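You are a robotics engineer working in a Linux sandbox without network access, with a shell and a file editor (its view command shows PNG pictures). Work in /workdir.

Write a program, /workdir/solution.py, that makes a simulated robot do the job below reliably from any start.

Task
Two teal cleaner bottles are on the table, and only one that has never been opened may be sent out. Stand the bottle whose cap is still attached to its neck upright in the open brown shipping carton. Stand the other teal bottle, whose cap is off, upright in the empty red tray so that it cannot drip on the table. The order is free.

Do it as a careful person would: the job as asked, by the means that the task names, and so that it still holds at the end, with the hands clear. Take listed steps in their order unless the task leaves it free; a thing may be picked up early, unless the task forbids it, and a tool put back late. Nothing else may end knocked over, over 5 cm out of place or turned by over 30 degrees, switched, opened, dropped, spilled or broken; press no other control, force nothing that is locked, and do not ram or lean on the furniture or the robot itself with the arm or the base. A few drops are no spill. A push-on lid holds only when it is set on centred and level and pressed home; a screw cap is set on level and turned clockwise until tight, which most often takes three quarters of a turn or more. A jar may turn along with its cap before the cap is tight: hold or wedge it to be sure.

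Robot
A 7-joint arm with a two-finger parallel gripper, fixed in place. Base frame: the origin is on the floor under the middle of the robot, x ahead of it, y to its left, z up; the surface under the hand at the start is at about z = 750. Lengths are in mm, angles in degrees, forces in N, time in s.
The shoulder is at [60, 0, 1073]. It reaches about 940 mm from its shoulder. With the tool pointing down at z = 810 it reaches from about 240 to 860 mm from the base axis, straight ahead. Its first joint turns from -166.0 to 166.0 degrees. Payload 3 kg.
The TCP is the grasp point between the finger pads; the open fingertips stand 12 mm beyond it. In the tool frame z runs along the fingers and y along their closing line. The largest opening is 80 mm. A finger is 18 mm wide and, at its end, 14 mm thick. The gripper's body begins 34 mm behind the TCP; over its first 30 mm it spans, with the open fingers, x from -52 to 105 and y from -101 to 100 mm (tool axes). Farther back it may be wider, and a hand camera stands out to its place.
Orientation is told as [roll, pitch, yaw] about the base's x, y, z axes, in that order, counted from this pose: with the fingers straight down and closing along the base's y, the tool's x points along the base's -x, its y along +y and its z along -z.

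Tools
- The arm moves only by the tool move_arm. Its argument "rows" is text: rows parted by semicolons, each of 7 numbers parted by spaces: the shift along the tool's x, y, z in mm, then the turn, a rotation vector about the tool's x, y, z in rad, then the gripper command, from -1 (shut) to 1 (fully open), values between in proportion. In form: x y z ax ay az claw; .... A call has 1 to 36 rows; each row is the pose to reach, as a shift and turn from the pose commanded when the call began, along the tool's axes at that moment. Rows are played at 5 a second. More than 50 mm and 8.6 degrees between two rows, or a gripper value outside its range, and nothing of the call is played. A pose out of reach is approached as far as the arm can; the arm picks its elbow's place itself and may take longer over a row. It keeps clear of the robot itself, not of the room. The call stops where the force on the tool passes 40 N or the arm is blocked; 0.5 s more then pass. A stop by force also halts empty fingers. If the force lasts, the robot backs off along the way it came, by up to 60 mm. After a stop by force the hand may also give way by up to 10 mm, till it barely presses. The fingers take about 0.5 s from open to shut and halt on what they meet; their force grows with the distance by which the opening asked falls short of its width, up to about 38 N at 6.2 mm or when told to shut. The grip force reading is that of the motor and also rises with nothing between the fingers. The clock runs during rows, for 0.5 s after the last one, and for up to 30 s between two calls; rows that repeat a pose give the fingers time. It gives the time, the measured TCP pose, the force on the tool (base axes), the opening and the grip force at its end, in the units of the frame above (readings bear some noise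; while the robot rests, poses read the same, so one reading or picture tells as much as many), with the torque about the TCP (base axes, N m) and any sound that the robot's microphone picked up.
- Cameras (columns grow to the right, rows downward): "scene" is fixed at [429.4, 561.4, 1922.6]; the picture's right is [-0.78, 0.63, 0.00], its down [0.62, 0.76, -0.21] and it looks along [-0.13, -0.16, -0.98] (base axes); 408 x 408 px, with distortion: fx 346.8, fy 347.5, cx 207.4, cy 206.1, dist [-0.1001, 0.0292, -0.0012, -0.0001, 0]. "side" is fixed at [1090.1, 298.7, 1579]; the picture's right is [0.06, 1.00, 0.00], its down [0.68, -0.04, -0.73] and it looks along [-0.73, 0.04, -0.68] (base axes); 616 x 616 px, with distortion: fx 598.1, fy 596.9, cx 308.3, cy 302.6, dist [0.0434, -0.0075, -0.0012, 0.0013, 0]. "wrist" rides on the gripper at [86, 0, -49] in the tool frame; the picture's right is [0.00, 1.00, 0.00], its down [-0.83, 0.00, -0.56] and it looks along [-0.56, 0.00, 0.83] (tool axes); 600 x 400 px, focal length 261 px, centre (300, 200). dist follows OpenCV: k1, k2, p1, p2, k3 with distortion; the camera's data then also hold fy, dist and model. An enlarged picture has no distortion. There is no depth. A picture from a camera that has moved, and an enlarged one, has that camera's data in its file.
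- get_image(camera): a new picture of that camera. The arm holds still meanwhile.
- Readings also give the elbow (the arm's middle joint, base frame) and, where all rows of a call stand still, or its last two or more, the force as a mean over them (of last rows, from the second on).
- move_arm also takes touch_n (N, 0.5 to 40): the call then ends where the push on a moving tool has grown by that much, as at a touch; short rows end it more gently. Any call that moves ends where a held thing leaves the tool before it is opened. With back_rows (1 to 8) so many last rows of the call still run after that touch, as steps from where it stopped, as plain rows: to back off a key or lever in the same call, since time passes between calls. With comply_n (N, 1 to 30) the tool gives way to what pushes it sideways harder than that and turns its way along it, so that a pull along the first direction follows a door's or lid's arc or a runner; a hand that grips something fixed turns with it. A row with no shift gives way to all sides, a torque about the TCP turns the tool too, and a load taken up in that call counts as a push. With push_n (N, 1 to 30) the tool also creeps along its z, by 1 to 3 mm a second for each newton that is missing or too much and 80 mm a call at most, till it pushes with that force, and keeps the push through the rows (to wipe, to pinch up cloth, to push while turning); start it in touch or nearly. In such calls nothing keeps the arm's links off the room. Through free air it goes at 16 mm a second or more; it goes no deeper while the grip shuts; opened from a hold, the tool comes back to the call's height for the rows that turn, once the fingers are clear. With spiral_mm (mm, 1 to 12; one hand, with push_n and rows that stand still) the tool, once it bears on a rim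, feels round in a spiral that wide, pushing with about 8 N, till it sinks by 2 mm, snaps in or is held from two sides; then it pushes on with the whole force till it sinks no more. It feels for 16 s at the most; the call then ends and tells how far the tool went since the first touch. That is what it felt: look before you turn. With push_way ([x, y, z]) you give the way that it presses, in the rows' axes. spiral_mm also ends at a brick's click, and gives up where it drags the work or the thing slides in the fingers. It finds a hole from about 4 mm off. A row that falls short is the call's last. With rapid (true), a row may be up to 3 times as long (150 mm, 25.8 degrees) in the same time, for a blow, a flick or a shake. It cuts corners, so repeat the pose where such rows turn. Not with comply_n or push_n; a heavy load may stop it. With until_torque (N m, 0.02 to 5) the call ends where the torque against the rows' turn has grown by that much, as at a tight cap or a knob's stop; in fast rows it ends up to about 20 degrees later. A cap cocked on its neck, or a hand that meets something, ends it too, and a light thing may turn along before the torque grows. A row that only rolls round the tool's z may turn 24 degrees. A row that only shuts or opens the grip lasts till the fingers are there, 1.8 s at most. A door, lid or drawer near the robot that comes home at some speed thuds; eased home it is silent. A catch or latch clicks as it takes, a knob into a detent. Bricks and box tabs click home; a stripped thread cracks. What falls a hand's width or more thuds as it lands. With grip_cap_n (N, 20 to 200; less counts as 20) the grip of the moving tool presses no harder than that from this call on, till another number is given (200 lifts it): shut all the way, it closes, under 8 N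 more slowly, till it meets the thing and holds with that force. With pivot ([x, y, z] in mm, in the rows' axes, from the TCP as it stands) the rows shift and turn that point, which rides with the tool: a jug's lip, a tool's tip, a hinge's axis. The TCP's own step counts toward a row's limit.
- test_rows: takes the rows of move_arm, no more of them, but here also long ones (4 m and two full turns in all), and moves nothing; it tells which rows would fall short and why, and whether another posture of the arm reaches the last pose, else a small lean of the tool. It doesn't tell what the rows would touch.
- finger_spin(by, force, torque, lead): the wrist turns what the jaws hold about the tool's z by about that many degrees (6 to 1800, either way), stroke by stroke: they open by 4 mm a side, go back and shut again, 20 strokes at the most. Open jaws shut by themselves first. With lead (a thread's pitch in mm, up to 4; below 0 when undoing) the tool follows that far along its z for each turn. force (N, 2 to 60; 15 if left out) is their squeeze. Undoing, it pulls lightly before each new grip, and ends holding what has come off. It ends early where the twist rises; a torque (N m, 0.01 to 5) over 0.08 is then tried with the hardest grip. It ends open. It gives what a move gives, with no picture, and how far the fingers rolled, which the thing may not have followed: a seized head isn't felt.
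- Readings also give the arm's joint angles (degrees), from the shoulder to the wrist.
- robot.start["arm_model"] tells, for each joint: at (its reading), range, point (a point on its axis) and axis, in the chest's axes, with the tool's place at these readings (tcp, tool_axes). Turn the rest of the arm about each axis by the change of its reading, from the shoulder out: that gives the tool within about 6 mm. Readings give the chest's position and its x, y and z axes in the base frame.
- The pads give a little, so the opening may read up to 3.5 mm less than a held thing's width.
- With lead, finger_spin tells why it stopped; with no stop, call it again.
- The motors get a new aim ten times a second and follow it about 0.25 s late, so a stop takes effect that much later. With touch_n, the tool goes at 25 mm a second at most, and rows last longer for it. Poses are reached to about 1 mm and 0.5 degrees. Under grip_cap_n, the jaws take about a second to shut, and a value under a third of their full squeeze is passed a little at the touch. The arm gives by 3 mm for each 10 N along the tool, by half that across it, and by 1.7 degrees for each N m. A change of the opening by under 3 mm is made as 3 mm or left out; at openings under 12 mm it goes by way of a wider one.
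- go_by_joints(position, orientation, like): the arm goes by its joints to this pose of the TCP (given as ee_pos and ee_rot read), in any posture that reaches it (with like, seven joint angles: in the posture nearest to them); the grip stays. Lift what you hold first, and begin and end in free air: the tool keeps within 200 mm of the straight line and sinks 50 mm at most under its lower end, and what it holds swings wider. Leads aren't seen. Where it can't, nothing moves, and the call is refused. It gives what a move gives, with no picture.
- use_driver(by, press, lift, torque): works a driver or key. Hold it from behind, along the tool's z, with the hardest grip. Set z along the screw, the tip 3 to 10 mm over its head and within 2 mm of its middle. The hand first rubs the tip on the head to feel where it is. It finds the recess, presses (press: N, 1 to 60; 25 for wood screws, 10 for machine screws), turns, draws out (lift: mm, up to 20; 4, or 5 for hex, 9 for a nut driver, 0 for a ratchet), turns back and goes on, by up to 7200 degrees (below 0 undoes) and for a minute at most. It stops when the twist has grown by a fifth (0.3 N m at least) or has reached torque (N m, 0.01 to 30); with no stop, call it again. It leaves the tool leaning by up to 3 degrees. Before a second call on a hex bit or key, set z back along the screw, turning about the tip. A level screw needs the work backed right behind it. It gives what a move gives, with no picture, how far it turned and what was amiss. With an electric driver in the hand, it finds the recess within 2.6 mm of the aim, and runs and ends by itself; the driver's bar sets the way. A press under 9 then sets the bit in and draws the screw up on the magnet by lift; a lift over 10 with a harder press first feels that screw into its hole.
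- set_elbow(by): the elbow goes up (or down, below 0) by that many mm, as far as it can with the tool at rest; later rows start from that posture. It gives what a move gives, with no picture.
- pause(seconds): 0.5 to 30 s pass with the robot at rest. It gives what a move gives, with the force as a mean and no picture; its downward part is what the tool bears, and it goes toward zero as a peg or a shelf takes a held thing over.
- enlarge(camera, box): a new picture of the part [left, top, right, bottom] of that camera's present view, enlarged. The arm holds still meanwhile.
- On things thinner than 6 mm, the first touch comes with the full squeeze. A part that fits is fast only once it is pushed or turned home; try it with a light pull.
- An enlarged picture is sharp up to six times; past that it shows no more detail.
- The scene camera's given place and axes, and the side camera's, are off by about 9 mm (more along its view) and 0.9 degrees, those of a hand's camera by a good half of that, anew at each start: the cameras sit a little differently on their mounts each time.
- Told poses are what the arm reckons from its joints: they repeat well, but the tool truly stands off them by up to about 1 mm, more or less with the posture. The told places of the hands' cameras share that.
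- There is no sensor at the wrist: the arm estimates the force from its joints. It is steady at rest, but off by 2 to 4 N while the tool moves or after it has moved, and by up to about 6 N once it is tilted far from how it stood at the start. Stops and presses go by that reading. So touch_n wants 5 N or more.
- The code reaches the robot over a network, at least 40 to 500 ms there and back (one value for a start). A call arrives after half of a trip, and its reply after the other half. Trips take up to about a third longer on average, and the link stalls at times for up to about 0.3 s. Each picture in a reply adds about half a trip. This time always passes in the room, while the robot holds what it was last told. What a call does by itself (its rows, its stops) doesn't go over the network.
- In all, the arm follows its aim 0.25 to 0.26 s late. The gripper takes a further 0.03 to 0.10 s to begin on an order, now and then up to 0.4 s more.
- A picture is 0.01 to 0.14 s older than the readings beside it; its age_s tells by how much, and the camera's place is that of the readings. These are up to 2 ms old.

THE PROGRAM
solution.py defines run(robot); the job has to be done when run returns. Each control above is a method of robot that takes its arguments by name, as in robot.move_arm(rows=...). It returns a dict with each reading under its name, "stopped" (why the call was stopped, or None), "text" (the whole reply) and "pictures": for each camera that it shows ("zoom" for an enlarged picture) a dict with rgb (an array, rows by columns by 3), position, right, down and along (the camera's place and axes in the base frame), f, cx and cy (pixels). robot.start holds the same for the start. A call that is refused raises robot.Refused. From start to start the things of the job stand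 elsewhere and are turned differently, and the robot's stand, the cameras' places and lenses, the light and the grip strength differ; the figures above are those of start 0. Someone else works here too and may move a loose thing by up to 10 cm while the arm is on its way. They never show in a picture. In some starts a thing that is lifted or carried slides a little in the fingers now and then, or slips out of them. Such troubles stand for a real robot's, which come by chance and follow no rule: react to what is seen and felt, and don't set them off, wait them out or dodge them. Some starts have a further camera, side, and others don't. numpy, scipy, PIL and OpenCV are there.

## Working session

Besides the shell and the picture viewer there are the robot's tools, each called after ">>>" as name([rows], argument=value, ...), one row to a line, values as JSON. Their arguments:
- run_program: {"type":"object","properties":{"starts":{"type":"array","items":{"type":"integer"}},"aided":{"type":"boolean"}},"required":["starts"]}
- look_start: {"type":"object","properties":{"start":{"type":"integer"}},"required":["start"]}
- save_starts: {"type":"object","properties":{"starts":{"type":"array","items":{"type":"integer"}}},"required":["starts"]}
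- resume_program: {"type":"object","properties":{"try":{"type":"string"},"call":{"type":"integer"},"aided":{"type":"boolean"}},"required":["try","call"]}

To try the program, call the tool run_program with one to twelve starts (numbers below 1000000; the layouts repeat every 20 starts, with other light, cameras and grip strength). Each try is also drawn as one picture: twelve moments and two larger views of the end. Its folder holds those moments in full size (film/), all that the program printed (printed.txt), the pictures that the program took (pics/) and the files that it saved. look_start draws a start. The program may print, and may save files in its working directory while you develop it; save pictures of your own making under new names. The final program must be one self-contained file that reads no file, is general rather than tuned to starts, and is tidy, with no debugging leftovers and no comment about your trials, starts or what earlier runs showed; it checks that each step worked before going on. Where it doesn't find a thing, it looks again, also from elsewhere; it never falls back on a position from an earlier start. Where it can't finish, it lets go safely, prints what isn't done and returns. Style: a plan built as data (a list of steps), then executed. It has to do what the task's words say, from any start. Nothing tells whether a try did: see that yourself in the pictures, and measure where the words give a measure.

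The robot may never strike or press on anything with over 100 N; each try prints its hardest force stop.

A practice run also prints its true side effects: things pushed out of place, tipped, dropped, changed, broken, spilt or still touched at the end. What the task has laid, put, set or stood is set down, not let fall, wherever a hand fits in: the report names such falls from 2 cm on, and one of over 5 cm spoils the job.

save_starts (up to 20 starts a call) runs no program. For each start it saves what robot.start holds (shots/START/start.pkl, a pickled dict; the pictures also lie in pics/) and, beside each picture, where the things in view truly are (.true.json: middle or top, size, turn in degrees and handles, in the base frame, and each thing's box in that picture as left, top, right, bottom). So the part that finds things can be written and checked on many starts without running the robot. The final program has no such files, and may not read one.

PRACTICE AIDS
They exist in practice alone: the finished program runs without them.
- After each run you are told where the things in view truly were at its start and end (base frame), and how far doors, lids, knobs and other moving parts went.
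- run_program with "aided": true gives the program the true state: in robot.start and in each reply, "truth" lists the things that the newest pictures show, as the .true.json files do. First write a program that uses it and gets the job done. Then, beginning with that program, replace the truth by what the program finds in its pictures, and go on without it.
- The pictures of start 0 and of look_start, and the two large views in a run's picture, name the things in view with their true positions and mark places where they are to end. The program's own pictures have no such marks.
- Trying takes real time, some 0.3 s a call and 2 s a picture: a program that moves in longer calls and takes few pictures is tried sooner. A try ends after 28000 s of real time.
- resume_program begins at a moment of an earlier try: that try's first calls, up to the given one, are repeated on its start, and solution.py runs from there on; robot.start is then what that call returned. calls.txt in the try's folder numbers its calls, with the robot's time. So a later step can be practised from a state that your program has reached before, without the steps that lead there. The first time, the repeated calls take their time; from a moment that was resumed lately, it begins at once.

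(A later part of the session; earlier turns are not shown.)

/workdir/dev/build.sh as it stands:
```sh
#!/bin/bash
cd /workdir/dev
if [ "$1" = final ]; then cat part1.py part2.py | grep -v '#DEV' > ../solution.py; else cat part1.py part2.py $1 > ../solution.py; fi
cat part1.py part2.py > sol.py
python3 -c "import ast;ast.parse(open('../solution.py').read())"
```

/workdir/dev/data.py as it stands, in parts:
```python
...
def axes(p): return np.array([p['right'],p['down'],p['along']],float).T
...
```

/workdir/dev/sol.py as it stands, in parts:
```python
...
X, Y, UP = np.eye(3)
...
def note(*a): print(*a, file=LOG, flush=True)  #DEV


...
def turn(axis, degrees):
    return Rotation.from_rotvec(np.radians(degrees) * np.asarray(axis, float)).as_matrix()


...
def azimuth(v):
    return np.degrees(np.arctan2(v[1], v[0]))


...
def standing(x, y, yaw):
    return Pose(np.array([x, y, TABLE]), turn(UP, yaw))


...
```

>>> run_program(starts=[41,42,43,44,45,46,47,48,49,50,51,52])

```text
start 41: the program ran to its end; ended at 88 s after 53 calls; force stops 0; side effects: none; picture: runs/059_start41/film.png
truly, at the start (base frame, mm): cleaner bottle middle [558.0, 426.0, 874.0], turned 37.0 degrees; shipping carton top [656.0, 228.0, 752.0], turned -73.0 degrees; cleaner bottle middle [434.0, 605.0, 874.0], turned -33.0 degrees; outgoing post tray top [113.0, 769.0, 752.0], turned -4.0 degrees
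truly, at the end (base frame, mm): cleaner bottle middle [655.0, 227.0, 877.0], turned 17.0 degrees; shipping carton top [656.0, 228.0, 752.0], turned -73.0 degrees; cleaner bottle middle [112.0, 765.0, 878.0], turned -5.0 degrees; outgoing post tray top [113.0, 769.0, 752.0], turned -4.0 degrees; lid middle [655.0, 227.0, 992.0], turned 17.0 degrees; shipping carton front flap middle [554.0, 197.0, 891.0], turned to 115.0 degrees (shut 0.0, open 130.0); shipping carton back flap middle [758.0, 259.0, 891.0], turned to 115.0 degrees (shut 0.0, open 130.0); shipping carton middle [656.0, 228.0, 800.0], turned -73.0 degrees
truly, parts that move: shipping carton front flap turns from 0 (shut) to 130 (open) degrees: 115 at the start, 115 to 115 on the way, 115 at the end; shipping carton back flap turns from 0 (shut) to 130 (open) degrees: 115 at the start, 115 to 115 on the way, 115 at the end; adding machine zero key slides from 0 (shut) to 3 (open) mm: -0 at the start, -0 to -0 on the way, -0 at the end; adding machine total key slides from 0 (shut) to 3 (open) mm: -0 at the start, -0 to -0 on the way, -0 at the end; heavy stapler lever turns from 0 (shut) to 32 (open) degrees: -0 at the start, -0 to -0 on the way, -0 at the end; postal scale tare key slides from 0 (shut) to 3 (open) mm: -0 at the start, -0 to -0 on the way, -0 at the end
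Both bottles stand where they belong.

start 42: the program ran to its end; ended at 85 s after 53 calls; force stops 0; side effects: none; picture: runs/059_start42/film.png
truly, at the start (base frame, mm): cleaner bottle middle [491.0, 494.0, 874.0], turned 132.0 degrees; shipping carton top [627.0, 336.0, 752.0], turned 46.0 degrees; cleaner bottle middle [373.0, 607.0, 874.0], turned 20.0 degrees; outgoing post tray top [132.0, 812.0, 752.0], turned 175.0 degrees; lid middle [491.0, 494.0, 989.0], turned 132.0 degrees; shipping carton back flap middle [550.0, 410.0, 891.0], turned to 115.0 degrees (shut 0.0, open 130.0)
truly, at the end (base frame, mm): cleaner bottle middle [628.0, 338.0, 877.0], turned 114.0 degrees; shipping carton top [627.0, 336.0, 752.0], turned 46.0 degrees; cleaner bottle middle [131.0, 814.0, 878.0], turned 42.0 degrees; outgoing post tray top [132.0, 812.0, 752.0], turned 175.0 degrees; lid middle [628.0, 338.0, 992.0], turned 114.0 degrees; shipping carton back flap middle [550.0, 410.0, 891.0], turned to 115.0 degrees (shut 0.0, open 130.0); shipping carton front flap middle [704.0, 262.0, 891.0], turned to 115.0 degrees (shut 0.0, open 130.0); shipping carton middle [627.0, 336.0, 800.0], turned 46.0 degrees
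truly, parts that move: shipping carton back flap turns from 0 (shut) to 130 (open) degrees: 115 at the start, 115 to 115 on the way, 115 at the end; shipping carton front flap turns from 0 (shut) to 130 (open) degrees: 115 at the start, 115 to 115 on the way, 115 at the end; adding machine zero key slides from 0 (shut) to 3 (open) mm: -0 at the start, -0 to -0 on the way, -0 at the end; adding machine total key slides from 0 (shut) to 3 (open) mm: -0 at the start, -0 to -0 on the way, -0 at the end; adding machine one key slides from 0 (shut) to 3 (open) mm: -0 at the start, -0 to -0 on the way, -0 at the end; postal scale tare key slides from 0 (shut) to 3 (open) mm: -0 at the start, -0 to -0 on the way, -0 at the end
Both bottles stand where they belong.

start 43: the program ran to its end; ended at 89 s after 57 calls; force stops 0; side effects: none; picture: runs/059_start43/film.png
truly, at the start (base frame, mm): cleaner bottle middle [313.0, 414.0, 874.0], turned -33.0 degrees; shipping carton top [600.0, 187.0, 752.0], turned 34.0 degrees; cleaner bottle middle [343.0, 586.0, 874.0], turned -58.0 degrees; outgoing post tray top [80.0, 752.0, 752.0], turned -132.0 degrees; lid middle [313.0, 414.0, 989.0], turned -33.0 degrees; shipping carton back flap middle [541.0, 276.0, 891.0], turned to 115.0 degrees (shut 0.0, open 130.0); shipping carton middle [600.0, 187.0, 800.0], turned 34.0 degrees; shipping carton front flap middle [660.0, 99.0, 891.0], turned to 115.0 degrees (shut 0.0, open 130.0); report middle [594.0, 552.0, 760.0], turned -133.0 degrees; report middle [594.0, 552.0, 753.0], turned -135.0 degrees; ink pad middle [728.0, 361.0, 756.0], turned -45.0 degrees; paper roll middle [438.0, 658.0, 778.0], turned -135.0 degrees; rubber stamp middle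 [750.0, 467.0, 786.0], turned -45.0 degrees
truly, at the end (base frame, mm): cleaner bottle middle [602.0, 189.0, 877.0], turned -73.0 degrees; cleaner bottle middle [84.0, 753.0, 878.0], turned -34.0 degrees; outgoing post tray top [80.0, 752.0, 752.0], turned -132.0 degrees; lid middle [602.0, 189.0, 992.0], turned -73.0 degrees; shipping carton back flap middle [541.0, 276.0, 891.0], turned to 115.0 degrees (shut 0.0, open 130.0); shipping carton front flap middle [660.0, 99.0, 891.0], turned to 115.0 degrees (shut 0.0, open 130.0); shipping carton middle [600.0, 187.0, 800.0], turned 34.0 degrees
truly, parts that move: shipping carton back flap turns from 0 (shut) to 130 (open) degrees: 115 at the start, 115 to 115 on the way, 115 at the end; shipping carton front flap turns from 0 (shut) to 130 (open) degrees: 115 at the start, 115 to 115 on the way, 115 at the end; adding machine total key slides from 0 (shut) to 3 (open) mm: -0 at the start, -0 to -0 on the way, -0 at the end; adding machine zero key slides from 0 (shut) to 3 (open) mm: -0 at the start, -0 to -0 on the way, -0 at the end; heavy stapler lever turns from 0 (shut) to 32 (open) degrees: -0 at the start, -0 to -0 on the way, -0 at the end; postal scale tare key slides from 0 (shut) to 3 (open) mm: -0 at the start, -0 to -0 on the way, -0 at the end; label printer print key slides from 0 (shut) to 3 (open) mm: -0 at the start, -0 to -0 on the way, -0 at the end
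Both bottles stand where they belong.

start 44: the program ran to its end; ended at 81 s after 52 calls; force stops 0; side effects: none; picture: runs/059_start44/film.png
truly, at the start (base frame, mm): cleaner bottle middle [479.0, 416.0, 874.0], turned -13.0 degrees; shipping carton top [684.0, 282.0, 752.0], turned -56.0 degrees; cleaner bottle middle [371.0, 650.0, 874.0], turned 155.0 degrees; outgoing post tray top [188.0, 769.0, 752.0], turned -39.0 degrees; lid middle [479.0, 416.0, 989.0], turned -13.0 degrees; shipping carton front flap middle [595.0, 222.0, 891.0], turned to 115.0 degrees (shut 0.0, open 130.0); shipping carton middle [684.0, 282.0, 800.0], turned -56.0 degrees
truly, at the end (base frame, mm): cleaner bottle middle [685.0, 283.0, 877.0], turned -33.0 degrees; shipping carton top [684.0, 282.0, 752.0], turned -56.0 degrees; cleaner bottle middle [188.0, 767.0, 878.0], turned 171.0 degrees; outgoing post tray top [188.0, 769.0, 752.0], turned -39.0 degrees; lid middle [685.0, 283.0, 992.0], turned -33.0 degrees; shipping carton front flap middle [595.0, 222.0, 891.0], turned to 115.0 degrees (shut 0.0, open 130.0); shipping carton back flap middle [772.0, 342.0, 891.0], turned to 115.0 degrees (shut 0.0, open 130.0); shipping carton middle [684.0, 282.0, 800.0], turned -56.0 degrees
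truly, parts that move: shipping carton front flap turns from 0 (shut) to 130 (open) degrees: 115 at the start, 115 to 115 on the way, 115 at the end; shipping carton back flap turns from 0 (shut) to 130 (open) degrees: 115 at the start, 115 to 115 on the way, 115 at the end; adding machine total key slides from 0 (shut) to 3 (open) mm: -0 at the start, -0 to -0 on the way, -0 at the end; adding machine zero key slides from 0 (shut) to 3 (open) mm: -0 at the start, -0 to -0 on the way, -0 at the end; heavy stapler lever turns from 0 (shut) to 32 (open) degrees: -0 at the start, -0 to -0 on the way, -0 at the end
Both bottles stand where they belong.

start 45: the program ran to its end; ended at 100 s after 52 calls; force stops 0; side effects: none; picture: runs/059_start45/film.png
truly, at the start (base frame, mm): cleaner bottle middle [541.0, 20.0, 874.0], turned -78.0 degrees; shipping carton top [567.0, -218.0, 752.0], turned 58.0 degrees; cleaner bottle middle [508.0, 332.0, 874.0], turned -134.0 degrees; outgoing post tray top [521.0, 597.0, 752.0], turned -87.0 degrees; lid middle [541.0, 20.0, 989.0], turned -78.0 degrees; lid middle [700.0, 300.0, 762.0], turned 180.0 degrees; outgoing post tray middle [521.0, 597.0, 775.0], turned -177.0 degrees; paper roll middle [775.0, 155.0, 778.0], turned 180.0 degrees; staple strip middle [780.0, 240.0, 755.0], turned -90.0 degrees
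truly, at the end (base frame, mm): cleaner bottle middle [564.0, -216.0, 877.0], turned -103.0 degrees; shipping carton top [567.0, -218.0, 752.0], turned 58.0 degrees; cleaner bottle middle [519.0, 596.0, 878.0], turned -118.0 degrees; outgoing post tray top [521.0, 597.0, 752.0], turned -87.0 degrees; lid middle [564.0, -216.0, 992.0], turned -103.0 degrees; shipping carton back flap middle [476.0, -162.0, 891.0], turned to 115.0 degrees (shut 0.0, open 130.0); shipping carton front flap middle [658.0, -275.0, 891.0], turned to 115.0 degrees (shut 0.0, open 130.0); shipping carton middle [567.0, -218.0, 800.0], turned 58.0 degrees
truly, parts that move: shipping carton back flap turns from 0 (shut) to 130 (open) degrees: 115 at the start, 115 to 115 on the way, 115 at the end; shipping carton front flap turns from 0 (shut) to 130 (open) degrees: 115 at the start, 115 to 115 on the way, 115 at the end; adding machine zero key slides from 0 (shut) to 3 (open) mm: -0 at the start, -0 to -0 on the way, -0 at the end; adding machine total key slides from 0 (shut) to 3 (open) mm: -0 at the start, -0 to -0 on the way, -0 at the end; adding machine one key slides from 0 (shut) to 3 (open) mm: -0 at the start, -0 to -0 on the way, -0 at the end; postal scale tare key slides from 0 (shut) to 3 (open) mm: -0 at the start, -0 to -0 on the way, -0 at the end
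Both bottles stand where they belong.

start 46: the program ran to its end; ended at 97 s after 54 calls; force stops 0; side effects: none; picture: runs/059_start46/film.png
truly, at the start (base frame, mm): cleaner bottle middle [371.0, 539.0, 874.0], turned -69.0 degrees; shipping carton top [610.0, 196.0, 752.0], turned 3.0 degrees; cleaner bottle middle [216.0, 629.0, 874.0], turned 29.0 degrees; outgoing post tray top [51.0, 764.0, 752.0], turned 60.0 degrees; lid middle [371.0, 539.0, 989.0], turned -69.0 degrees; shipping carton back flap middle [605.0, 303.0, 891.0], turned to 115.0 degrees (shut 0.0, open 130.0); shipping carton front flap middle [616.0, 89.0, 891.0], turned to 115.0 degrees (shut 0.0, open 130.0); shipping carton middle [610.0, 196.0, 800.0], turned 3.0 degrees; paper roll middle [474.0, 622.0, 778.0], turned -135.0 degrees; report middle [629.0, 516.0, 760.0], turned -133.0 degrees; report middle [629.0, 516.0, 753.0], turned -135.0 degrees
truly, at the end (base frame, mm): cleaner bottle middle [610.0, 196.0, 877.0], turned -110.0 degrees; shipping carton top [610.0, 196.0, 752.0], turned 3.0 degrees; cleaner bottle middle [50.0, 765.0, 878.0], turned 44.0 degrees; outgoing post tray top [51.0, 764.0, 752.0], turned 60.0 degrees; lid middle [610.0, 196.0, 992.0], turned -110.0 degrees; shipping carton front flap middle [616.0, 89.0, 891.0], turned to 115.0 degrees (shut 0.0, open 130.0); shipping carton back flap middle [605.0, 303.0, 891.0], turned to 115.0 degrees (shut 0.0, open 130.0); shipping carton middle [610.0, 196.0, 800.0], turned 3.0 degrees
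truly, parts that move: shipping carton back flap turns from 0 (shut) to 130 (open) degrees: 115 at the start, 115 to 115 on the way, 115 at the end; shipping carton front flap turns from 0 (shut) to 130 (open) degrees: 115 at the start, 115 to 115 on the way, 115 at the end; heavy stapler lever turns from 0 (shut) to 32 (open) degrees: -0 at the start, -0 to -0 on the way, -0 at the end; adding machine zero key slides from 0 (shut) to 3 (open) mm: -0 at the start, -0 to -0 on the way, -0 at the end; adding machine total key slides from 0 (shut) to 3 (open) mm: -0 at the start, -0 to -0 on the way, -0 at the end; postal scale tare key slides from 0 (shut) to 3 (open) mm: -0 at the start, -0 to -0 on the way, -0 at the end; postal scale power key slides from 0 (shut) to 3 (open) mm: -0 at the start, -0 to -0 on the way, -0 at the end
Both bottles stand where they belong.

start 47: the program ran to its end; ended at 167 s after 87 calls; force stops 0; side effects: none; picture: runs/059_start47/film.png
truly, at the start (base frame, mm): cleaner bottle middle [441.0, 431.0, 874.0], turned 142.0 degrees; shipping carton top [605.0, 305.0, 752.0], turned 41.0 degrees; cleaner bottle middle [515.0, 506.0, 874.0], turned -33.0 degrees; outgoing post tray top [156.0, 689.0, 752.0], turned -39.0 degrees; outgoing post tray middle [156.0, 689.0, 775.0], turned -129.0 degrees; lid middle [441.0, 431.0, 989.0], turned 142.0 degrees
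truly, at the end (base frame, mm): cleaner bottle middle [609.0, 308.0, 877.0], turned 122.0 degrees; shipping carton top [605.0, 305.0, 752.0], turned 41.0 degrees; cleaner bottle middle [154.0, 693.0, 878.0], turned 1.0 degrees; outgoing post tray top [156.0, 689.0, 752.0], turned -39.0 degrees; lid middle [609.0, 308.0, 992.0], turned 122.0 degrees; shipping carton back flap middle [535.0, 386.0, 891.0], turned to 115.0 degrees (shut 0.0, open 130.0); shipping carton front flap middle [676.0, 225.0, 891.0], turned to 115.0 degrees (shut 0.0, open 130.0); shipping carton middle [605.0, 305.0, 800.0], turned 41.0 degrees
truly, parts that move: shipping carton back flap turns from 0 (shut) to 130 (open) degrees: 115 at the start, 115 to 115 on the way, 115 at the end; shipping carton front flap turns from 0 (shut) to 130 (open) degrees: 115 at the start, 115 to 115 on the way, 115 at the end; adding machine zero key slides from 0 (shut) to 3 (open) mm: -0 at the start, -0 to -0 on the way, -0 at the end; adding machine total key slides from 0 (shut) to 3 (open) mm: -0 at the start, -0 to -0 on the way, -0 at the end; adding machine one key slides from 0 (shut) to 3 (open) mm: -0 at the start, -0 to -0 on the way, -0 at the end; heavy stapler lever turns from 0 (shut) to 32 (open) degrees: -0 at the start, -0 to -0 on the way, -0 at the end; postal scale tare key slides from 0 (shut) to 3 (open) mm: -0 at the start, -0 to -0 on the way, -0 at the end
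lift: the bottle slipped out of the fingers
carry: the bottle slipped out of the fingers
Both bottles stand where they belong.

start 48: the program ran to its end; ended at 90 s after 55 calls; force stops 0; side effects: none; picture: runs/059_start48/film.png
truly, at the start (base frame, mm): cleaner bottle middle [423.0, 443.0, 874.0], turned -38.0 degrees; shipping carton top [582.0, 299.0, 752.0], turned 124.0 degrees; cleaner bottle middle [338.0, 577.0, 874.0], turned 145.0 degrees; outgoing post tray top [112.0, 755.0, 752.0], turned -92.0 degrees; lid middle [423.0, 443.0, 989.0], turned -38.0 degrees; outgoing post tray middle [112.0, 755.0, 775.0], turned 178.0 degrees; lid middle [354.0, 707.0, 762.0], turned -135.0 degrees
truly, at the end (base frame, mm): cleaner bottle middle [582.0, 301.0, 877.0], turned -59.0 degrees; shipping carton top [582.0, 299.0, 752.0], turned 124.0 degrees; cleaner bottle middle [111.0, 756.0, 878.0], turned 168.0 degrees; outgoing post tray top [112.0, 755.0, 752.0], turned -92.0 degrees; lid middle [582.0, 301.0, 992.0], turned -59.0 degrees; shipping carton back flap middle [493.0, 239.0, 891.0], turned to 115.0 degrees (shut 0.0, open 130.0); shipping carton front flap middle [670.0, 359.0, 891.0], turned to 115.0 degrees (shut 0.0, open 130.0); shipping carton middle [582.0, 299.0, 800.0], turned 124.0 degrees
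truly, parts that move: shipping carton back flap turns from 0 (shut) to 130 (open) degrees: 115 at the start, 115 to 115 on the way, 115 at the end; shipping carton front flap turns from 0 (shut) to 130 (open) degrees: 115 at the start, 115 to 115 on the way, 115 at the end; adding machine zero key slides from 0 (shut) to 3 (open) mm: -0 at the start, -0 to -0 on the way, -0 at the end; adding machine total key slides from 0 (shut) to 3 (open) mm: -0 at the start, -0 to -0 on the way, -0 at the end; postal scale tare key slides from 0 (shut) to 3 (open) mm: -0 at the start, -0 to -0 on the way, -0 at the end
Both bottles stand where they belong.

start 49: the program ran to its end; ended at 96 s after 55 calls; force stops 0; side effects: none; picture: runs/059_start49/film.png
truly, at the start (base frame, mm): cleaner bottle middle [450.0, 437.0, 874.0], turned -167.0 degrees; shipping carton top [559.0, 245.0, 752.0], turned -62.0 degrees; cleaner bottle middle [279.0, 501.0, 874.0], turned 124.0 degrees; outgoing post tray top [27.0, 762.0, 752.0], turned -65.0 degrees; lid middle [450.0, 437.0, 989.0], turned -167.0 degrees; outgoing post tray middle [27.0, 762.0, 775.0], turned -155.0 degrees; lid middle [283.0, 707.0, 762.0], turned -135.0 degrees
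truly, at the end (base frame, mm): cleaner bottle middle [554.0, 245.0, 877.0], turned 171.0 degrees; shipping carton top [559.0, 245.0, 752.0], turned -62.0 degrees; cleaner bottle middle [25.0, 758.0, 878.0], turned 150.0 degrees; outgoing post tray top [27.0, 762.0, 752.0], turned -65.0 degrees; lid middle [554.0, 245.0, 992.0], turned 171.0 degrees; shipping carton front flap middle [464.0, 195.0, 891.0], turned to 115.0 degrees (shut 0.0, open 130.0); shipping carton back flap middle [653.0, 294.0, 891.0], turned to 115.0 degrees (shut 0.0, open 130.0); shipping carton middle [559.0, 245.0, 800.0], turned -62.0 degrees
truly, parts that move: shipping carton front flap turns from 0 (shut) to 130 (open) degrees: 115 at the start, 115 to 115 on the way, 115 at the end; shipping carton back flap turns from 0 (shut) to 130 (open) degrees: 115 at the start, 115 to 115 on the way, 115 at the end; adding machine zero key slides from 0 (shut) to 3 (open) mm: -0 at the start, -0 to -0 on the way, -0 at the end; adding machine total key slides from 0 (shut) to 3 (open) mm: -0 at the start, -0 to -0 on the way, -0 at the end; adding machine one key slides from 0 (shut) to 3 (open) mm: -0 at the start, -0 to -0 on the way, -0 at the end; postal scale tare key slides from 0 (shut) to 3 (open) mm: -0 at the start, -0 to -0 on the way, -0 at the end
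Both bottles stand where they belong.

start 50: the program ran to its end; ended at 166 s after 111 calls; force stops 0; side effects: none; picture: runs/059_start50/film.png
truly, at the start (base frame, mm): cleaner bottle middle [473.0, 385.0, 874.0], turned 57.0 degrees; shipping carton top [682.0, 107.0, 752.0], turned -57.0 degrees; cleaner bottle middle [410.0, 492.0, 874.0], turned 77.0 degrees; outgoing post tray top [110.0, 721.0, 752.0], turned 137.0 degrees; lid middle [473.0, 385.0, 989.0], turned 57.0 degrees; outgoing post tray middle [110.0, 721.0, 775.0], turned 47.0 degrees; lid middle [318.0, 672.0, 762.0], turned -135.0 degrees
truly, at the end (base frame, mm): cleaner bottle middle [685.0, 109.0, 877.0], turned 24.0 degrees; shipping carton top [682.0, 107.0, 752.0], turned -57.0 degrees; cleaner bottle middle [112.0, 725.0, 878.0], turned 116.0 degrees; outgoing post tray top [110.0, 721.0, 752.0], turned 137.0 degrees; lid middle [685.0, 109.0, 992.0], turned 24.0 degrees; shipping carton front flap middle [593.0, 49.0, 891.0], turned to 115.0 degrees (shut 0.0, open 130.0); shipping carton back flap middle [772.0, 165.0, 891.0], turned to 115.0 degrees (shut 0.0, open 130.0); shipping carton middle [682.0, 107.0, 800.0], turned -57.0 degrees
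truly, parts that move: shipping carton front flap turns from 0 (shut) to 130 (open) degrees: 115 at the start, 115 to 115 on the way, 115 at the end; shipping carton back flap turns from 0 (shut) to 130 (open) degrees: 115 at the start, 115 to 115 on the way, 115 at the end; adding machine total key slides from 0 (shut) to 3 (open) mm: -0 at the start, -0 to -0 on the way, -0 at the end; adding machine zero key slides from 0 (shut) to 3 (open) mm: -0 at the start, -0 to -0 on the way, -0 at the end; adding machine plus key slides from 0 (shut) to 3 (open) mm: -0 at the start, -0 to -0 on the way, -0 at the end; heavy stapler lever turns from 0 (shut) to 32 (open) degrees: -0 at the start, -0 to -0 on the way, -0 at the end; postal scale tare key slides from 0 (shut) to 3 (open) mm: -0 at the start, -0 to -0 on the way, -0 at the end; label printer print key slides from 0 (shut) to 3 (open) mm: -0 at the start, -0 to -0 on the way, -0 at the end
lift: the open bottle has slid in the fingers
lift: the bottle slipped out of the fingers
carry: the bottle slipped out of the fingers
Both bottles stand where they belong.

start 51: the program ran to its end; ended at 119 s after 70 calls; force stops 0; side effects: none; picture: runs/059_start51/film.png
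truly, at the start (base frame, mm): cleaner bottle middle [274.0, 548.0, 874.0], turned -151.0 degrees; shipping carton top [640.0, 161.0, 752.0], turned -27.0 degrees; cleaner bottle middle [354.0, 479.0, 874.0], turned 64.0 degrees; outgoing post tray top [124.0, 670.0, 752.0], turned 46.0 degrees; shipping carton front flap middle [591.0, 66.0, 891.0], turned to 115.0 degrees (shut 0.0, open 130.0); shipping carton back flap middle [689.0, 255.0, 891.0], turned to 115.0 degrees (shut 0.0, open 130.0); shipping carton middle [640.0, 161.0, 800.0], turned -27.0 degrees; ink pad middle [764.0, 325.0, 756.0], turned -45.0 degrees; lid middle [274.0, 548.0, 989.0], turned -151.0 degrees; report middle [629.0, 516.0, 760.0], turned -133.0 degrees
truly, at the end (base frame, mm): cleaner bottle middle [644.0, 161.0, 877.0], turned 156.0 degrees; cleaner bottle middle [124.0, 678.0, 878.0], turned 84.0 degrees; outgoing post tray top [124.0, 670.0, 752.0], turned 46.0 degrees; lid middle [644.0, 161.0, 992.0], turned 156.0 degrees; shipping carton front flap middle [591.0, 66.0, 891.0], turned to 115.0 degrees (shut 0.0, open 130.0); shipping carton back flap middle [689.0, 255.0, 891.0], turned to 115.0 degrees (shut 0.0, open 130.0); shipping carton middle [640.0, 161.0, 800.0], turned -27.0 degrees
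truly, parts that move: shipping carton front flap turns from 0 (shut) to 130 (open) degrees: 115 at the start, 115 to 115 on the way, 115 at the end; shipping carton back flap turns from 0 (shut) to 130 (open) degrees: 115 at the start, 115 to 115 on the way, 115 at the end; adding machine total key slides from 0 (shut) to 3 (open) mm: -0 at the start, -0 to -0 on the way, -0 at the end; adding machine zero key slides from 0 (shut) to 3 (open) mm: -0 at the start, -0 to -0 on the way, -0 at the end
lift: the bottle slipped out of the fingers
Both bottles stand where they belong.

start 52: the program ran to its end; ended at 88 s after 55 calls; force stops 0; side effects: none; picture: runs/059_start52/film.png
truly, at the start (base frame, mm): cleaner bottle middle [414.0, 402.0, 874.0], turned 94.0 degrees; shipping carton top [583.0, 255.0, 752.0], turned 131.0 degrees; cleaner bottle middle [326.0, 531.0, 874.0], turned 76.0 degrees; outgoing post tray top [54.0, 825.0, 752.0], turned 176.0 degrees; lid middle [414.0, 402.0, 989.0], turned 94.0 degrees; shipping carton back flap middle [503.0, 185.0, 891.0], turned to 115.0 degrees (shut 0.0, open 130.0); shipping carton front flap middle [664.0, 325.0, 891.0], turned to 115.0 degrees (shut 0.0, open 130.0); shipping carton middle [583.0, 255.0, 800.0], turned 131.0 degrees
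truly, at the end (base frame, mm): cleaner bottle middle [584.0, 255.0, 877.0], turned 72.0 degrees; shipping carton top [583.0, 255.0, 752.0], turned 131.0 degrees; cleaner bottle middle [56.0, 824.0, 878.0], turned 101.0 degrees; outgoing post tray top [54.0, 825.0, 752.0], turned 176.0 degrees; lid middle [584.0, 255.0, 992.0], turned 72.0 degrees; shipping carton back flap middle [503.0, 185.0, 891.0], turned to 115.0 degrees (shut 0.0, open 130.0); shipping carton front flap middle [664.0, 325.0, 891.0], turned to 115.0 degrees (shut 0.0, open 130.0); shipping carton middle [583.0, 255.0, 800.0], turned 131.0 degrees
truly, parts that move: shipping carton back flap turns from 0 (shut) to 130 (open) degrees: 115 at the start, 115 to 115 on the way, 115 at the end; shipping carton front flap turns from 0 (shut) to 130 (open) degrees: 115 at the start, 115 to 115 on the way, 115 at the end; adding machine zero key slides from 0 (shut) to 3 (open) mm: -0 at the start, -0 to -0 on the way, -0 at the end; adding machine total key slides from 0 (shut) to 3 (open) mm: -0 at the start, -0 to -0 on the way, -0 at the end; postal scale tare key slides from 0 (shut) to 3 (open) mm: -0 at the start, -0 to -0 on the way, -0 at the end; postal scale power key slides from 0 (shut) to 3 (open) mm: -0 at the start, -0 to -0 on the way, -0 at the end
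Both bottles stand where they belong.
```

```bash
cd /workdir/dev; cp part1.py part1_v59.py; cp part2.py part2_v59.py; cd ../runs; for s in 41 42 43 44 45 46 47 48 49 50 51 52; do echo -n "$s: "; grep -E "985\.[0-9], .* w 3[0-9]\.[0-9] 4|984\.[0-9], .* w 3[0-9]\.[0-9] 4" 059_start$s/log.txt | awk '{printf "(%s %s w%s) ", $2,$3,$12}'; grep -E "confirm lean" 059_start$s/log.txt | awk '{printf "L%s R%s ", $3,$5}'; echo; done; grep -vE "^(capped|open) bottle|^brown|^red" 059_start47/log.txt | cut -c1-150 | sed -n 8,75p
```

```text
41: ([559.0, 424.9, w39.6) ([435.1, 604.3, w33.2) L0.0 R35.7 L0.9 R38.4 L0.0 R35.8 
42: ([491.2, 493.5, w39.3) ([371.8, 607.5, w34.0) L0.0 R37.2 L0.0 R27.8 L0.0 R37.2 
43: ([313.1, 413.3, w38.5) ([343.5, 585.6, w33.7) L0.0 R37.3 L0.6 R20.4 L0.0 R37.4 
44: ([478.7, 414.8, w39.4) ([371.6, 650.2, w33.8) L0.0 R49.4 L0.3 R31.9 L0.0 R48.9 
45: ([540.2, 19.4, w39.6) ([507.6, 331.5, w33.9) L0.0 R50.2 L0.0 R30.9 L0.0 R49.8 
46: ([370.8, 538.1, w39.6) ([216.8, 629.1, w34.0) L0.0 R36.6 L0.0 R35.7 L0.0 R36.0 
47: ([441.4, 429.1, w39.3) ([440.5, 429.5, w39.3) ([420.7, 547.0, w33.8) L0.0 R35.2 L0.0 R29.2 L0.0 R35.8 
48: ([423.1, 441.6, w39.0) ([338.6, 577.4, w33.9) L0.0 R54.9 L0.0 R23.1 L0.0 R54.9 
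49: ([449.9, 437.0, w39.3) ([279.3, 501.3, w33.6) L0.0 R36.0 L0.3 R30.5 L0.0 R36.6 
50: ([473.3, 385.0, w39.1) ([411.0, 493.5, w33.7) ([410.0, 493.4, w33.7) ([412.4, 492.8, w33.5) ([361.3, 529.1, w33.0) L0.0 R34.9 L0.0 R31.9 L0.0 R34.9 
51: ([274.0, 548.2, w38.9) ([354.8, 480.0, w33.6) ([355.4, 479.7, w33.6) L0.0 R55.0 L0.0 R27.6 L0.3 R54.8 
52: ([413.5, 401.1, w39.5) ([326.0, 531.2, w34.6) L0.0 R38.3 L0.0 R22.0 L0.0 R38.0 
   22.2 [571.4, 287.3, 1200.3, -15.3, 22.2] F [-0.4, 1.8, 0.7] w 80.1 4  
   24.9 [414.5, 400.5, 1199.6, -14.9, 22.1] F [-0.1, 0.0, 1.1] w 80.1 6  
== grasp ['capped bottle', 'brown carton']
   27.5 [441.4, 431.5, 1049.9, -14.8, 0.0] F [-0.6, 1.5, -0.7] w 80.1 5  
   30.3 [441.5, 429.1, 985.4, -15.2, -0.4] F [0.4, -0.2, -0.3] w 80.1 6  
   32.4 [441.4, 429.1, 985.5, -15.2, -0.4] F [0.3, 0.1, -0.1] w 39.3 4  
== lift ['capped bottle', 'brown carton']
   35.0 [440.9, 429.5, 1050.8, -15.2, -0.3] F [-0.4, -2.0, -1.4] w 0.0 11 stopped in row 9: the held thing left the tool; the commanded pose is  
!! the bottle slipped out of the fingers
   37.3 [440.9, 429.5, 1050.7, -15.2, -0.3] F [-0.4, -2.1, -1.4] w 16.1 6  
   39.4 [441.3, 429.8, 1110.9, -15.2, -0.3] F [0.2, 1.2, 0.8] w 16.1 6  
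   41.1 [441.2, 429.9, 1110.7, -15.2, -0.3] F [0.3, 1.3, 0.7] w 80.1 2  
== locate ['capped bottle', 'brown carton']
   43.5 [573.2, 287.6, 1200.6, -14.9, 22.0] F [0.3, 0.3, 1.2] w 80.1 7  
   46.2 [413.7, 400.9, 1199.7, -15.1, 22.0] F [0.4, -0.3, 0.4] w 80.1 6  
== grasp ['capped bottle', 'brown carton']
   48.8 [441.7, 433.2, 1049.4, -14.9, -0.0] F [-0.5, 0.5, 1.7] w 80.1 5  
   51.5 [440.4, 430.2, 985.4, -15.3, -0.1] F [-1.3, 2.2, -0.5] w 80.1 6  
   53.7 [440.5, 429.5, 985.8, -15.3, 0.0] F [-1.6, 2.8, 1.2] w 39.3 4  
== lift ['capped bottle', 'brown carton']
   56.9 [441.0, 430.4, 1059.1, -15.3, -0.1] F [-0.5, 0.2, -1.4] w 39.3 11  
held [1.8 2.9 2. ] 0.5 1.13
== carry ['capped bottle', 'brown carton']
   63.0 [607.3, 307.7, 1104.3, -15.2, -0.0] F [-2.2, 1.1, -1.6] w 39.3 21  
held [3.7 1.  2.2] 0.6 1.33
== set_down ['capped bottle', 'brown carton']
   66.1 [608.1, 307.7, 1023.9, -15.2, -0.0] F [-1.3, 0.8, -1.0] w 39.3 7  
   69.9 [608.5, 308.0, 988.4, -15.2, 0.0] F [0.0, 1.1, -0.7] w 39.3 17 stopped in row 15: the force on the tool changed by as much as was ask 
== let_go ['capped bottle', 'brown carton']
   71.7 [607.6, 307.6, 988.3, -15.2, 0.0] F [0.1, 0.9, 1.2] w 44.2 4  
   73.3 [607.6, 307.6, 988.4, -15.2, 0.0] F [0.1, 0.8, 1.1] w 80.1 2  
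let go [-9.4 -1.8  3.5] 0.78
   76.1 [607.5, 307.6, 1058.8, -15.2, -0.0] F [-1.3, 0.6, -0.4] w 80.1 6  
== confirm ['capped bottle', 'brown carton']
   77.7 [607.6, 307.1, 1129.3, -15.2, -0.0] F [-0.9, 0.5, 0.0] w 80.1 3  
   79.6 [574.8, 287.2, 1200.2, -15.0, 22.2] F [-0.3, -0.6, 0.3] w 80.1 5  
confirm lean 0.0 room 35.2 [611. 308. 758.]
== locate ['open bottle', 'red tray']
   84.3 [146.3, 634.2, 1200.2, -14.9, 24.0] F [-2.2, 0.1, 1.1] w 80.1 15  
   88.0 [489.2, 474.3, 1199.1, -14.9, 22.4] F [-1.5, -1.2, -0.8] w 80.1 11  
== grasp ['open bottle', 'red tray']
   90.7 [515.8, 505.9, 1048.7, -14.9, -0.3] F [0.0, 1.4, 1.5] w 80.1 5  
   93.5 [515.7, 507.7, 986.3, -15.3, 0.1] F [-0.5, -0.2, 0.6] w 80.1 6  
   95.5 [515.6, 507.7, 986.3, -15.3, 0.1] F [-0.9, -0.2, 0.6] w 33.8 4  
== lift ['open bottle', 'red tray']
   98.7 [515.5, 507.6, 1060.5, -15.3, 0.1] F [-1.5, -1.0, -3.5] w 33.8 11  
held [ 1.4 -1.3  0.2] 0.7 1.25
== carry ['open bottle', 'red tray']
   102.0 [391.9, 563.2, 1059.1, -15.3, 0.4] F [-1.3, -0.7, -1.3] w 0.0 11 stopped in row 8: the held thing left the tool; the commanded pose is  
!! the bottle slipped out of the fingers
   104.3 [391.6, 563.4, 1059.1, -15.3, 0.4] F [-1.0, -1.0, -1.8] w 16.1 6  
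   106.4 [391.4, 562.7, 1119.1, -15.3, 0.4] F [0.1, 0.4, 1.0] w 16.1 6  
   108.5 [391.4, 562.7, 1118.9, -15.3, 0.4] F [0.1, 0.4, 0.9] w 80.1 2  
== locate ['open bottle', 'red tray']
   111.1 [147.1, 633.9, 1201.0, -14.8, 23.9] F [-2.1, 1.3, -0.8] w 80.1 8  
   114.2 [373.1, 526.7, 1198.9, -14.9, 22.3] F [-2.6, 1.3, -0.3] w 80.1 8  
   117.6 [111.0, 518.8, 1252.2, -15.3, 34.0] F [-2.1, -0.5, 0.5] w 80.1 8  
   120.5 [326.2, 446.8, 1249.6, -14.7, 33.9] F [-3.1, 1.6, -0.2] w 80.1 7  
   123.5 [488.6, 292.7, 1250.3, -15.0, 34.1] F [-2.5, 0.8, 2.3] w 80.1 7  
   127.5 [400.5, 514.7, 1198.8, -15.1, 21.9] F [-0.2, 0.3, 1.2] w 80.1 8  
== grasp ['open bottle', 'red tray']
   130.2 [420.5, 546.5, 1050.2, -15.2, 0.0] F [-0.7, 1.8, 0.8] w 80.1 5  
   133.0 [420.7, 547.0, 985.1, -15.2, 0.1] F [-2.6, 0.4, 0.7] w 80.1 6  
   135.1 [420.7, 547.0, 985.3, -15.2, 0.1] F [-2.4, 0.7, 0.8] w 33.8 4  
== lift ['open bottle', 'red tray']
   138.2 [421.7, 546.3, 1059.2, -15.1, 0.1] F [0.4, -0.1, -3.0] w 33.8 11  
held [2.2 1.3 0.4] 0.9 1.18
== carry ['open bottle', 'red tray']
```

```bash
cd /workdir/dev; sed -n '/== locate/,$p' ../runs/059_start47/log.txt | cut -c1-150 | sed -n 78,100p; cat > exp19.py <<'E'

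_run = run
def run(robot):
    rng = np.random.default_rng(int(robot.start["ee_pos"][0] * 10))
    done = set()
    def wrap(name, which):
        f = getattr(Job, name)
        def g(self, bottle, container):
            if (name, bottle) not in done and rng.random() < 0.7:
                thing = {"b": bottle, "c": container}[which]
                p = self.known[thing]
                d = rng.uniform(60, 100) * turn(UP, rng.uniform(0, 360))[:, 0]
                self.known[thing] = standing(*(p.origin + d)[:2], azimuth(p.axes[:, 0]) + rng.uniform(-10, 10))
                note("FAKE", name, thing.name, np.round(d)); print("FAKE", name, thing.name, np.round(d))
            done.add((name, bottle))
            return f(self, bottle, container)
        g.__name__ = name
        setattr(Job, name, g)
    wrap("grasp", "b"); wrap("lift", "c"); wrap("carry", "c")
    _run(robot)
E
./build.sh exp19.py
```

```text
open bottle [602.  316.4 750. ] 119 0.0 match 0.83 shade 0.54
open bottle [602.  316.4 750. ] -61 0.0 match 0.83 shade 0.54
open bottle [602.  316.4 750. ] -55 0.0 match 0.78 shade 0.53
open bottle [400.  561.2 750. ] -45 0.0 match 0.67 shade 0.47
open bottle [625.2 280.8 750. ] -55 0.0 match 0.66 shade nan
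open bottle [442.8 542.4 750. ] 166 0.0 match 0.56 shade 0.73
   117.6 [111.0, 518.8, 1252.2, -15.3, 34.0] F [-2.1, -0.5, 0.5] w 80.1 8  
   120.5 [326.2, 446.8, 1249.6, -14.7, 33.9] F [-3.1, 1.6, -0.2] w 80.1 7  
   123.5 [488.6, 292.7, 1250.3, -15.0, 34.1] F [-2.5, 0.8, 2.3] w 80.1 7  
open bottle [422.  547.6 750. ] -27 0.0 match 1.35 shade 0.23
open bottle [422.  547.6 750. ] -27 0.0 match 1.35 shade 0.23
open bottle [422.  547.6 750. ] -27 0.0 match 1.35 shade 0.23
open bottle [613.2 305.6 750. ] 120 0.0 match 0.74 shade 1.16
open bottle [613.2 305.6 750. ] 120 0.0 match 0.74 shade 1.16
open bottle [613.2 305.6 750. ] 120 0.0 match 0.74 shade 1.16
open bottle [586. 330. 750.] -26 0.0 match 0.45 shade 0.57
open bottle [418.4 513.6 750. ] 28 0.0 match 0.27 shade 0.89
   127.5 [400.5, 514.7, 1198.8, -15.1, 21.9] F [-0.2, 0.3, 1.2] w 80.1 8  
open bottle [420.8 546.8 750. ] -25 0.0 match 1.57 shade 0.03
== grasp ['open bottle', 'red tray']
   130.2 [420.5, 546.5, 1050.2, -15.2, 0.0] F [-0.7, 1.8, 0.8] w 80.1 5  
open bottle [420.4 546.4 750. ] -27 0.0 match 1.46 shade 0.11
   133.0 [420.7, 547.0, 985.1, -15.2, 0.1] F [-2.6, 0.4, 0.7] w 80.1 6  
```

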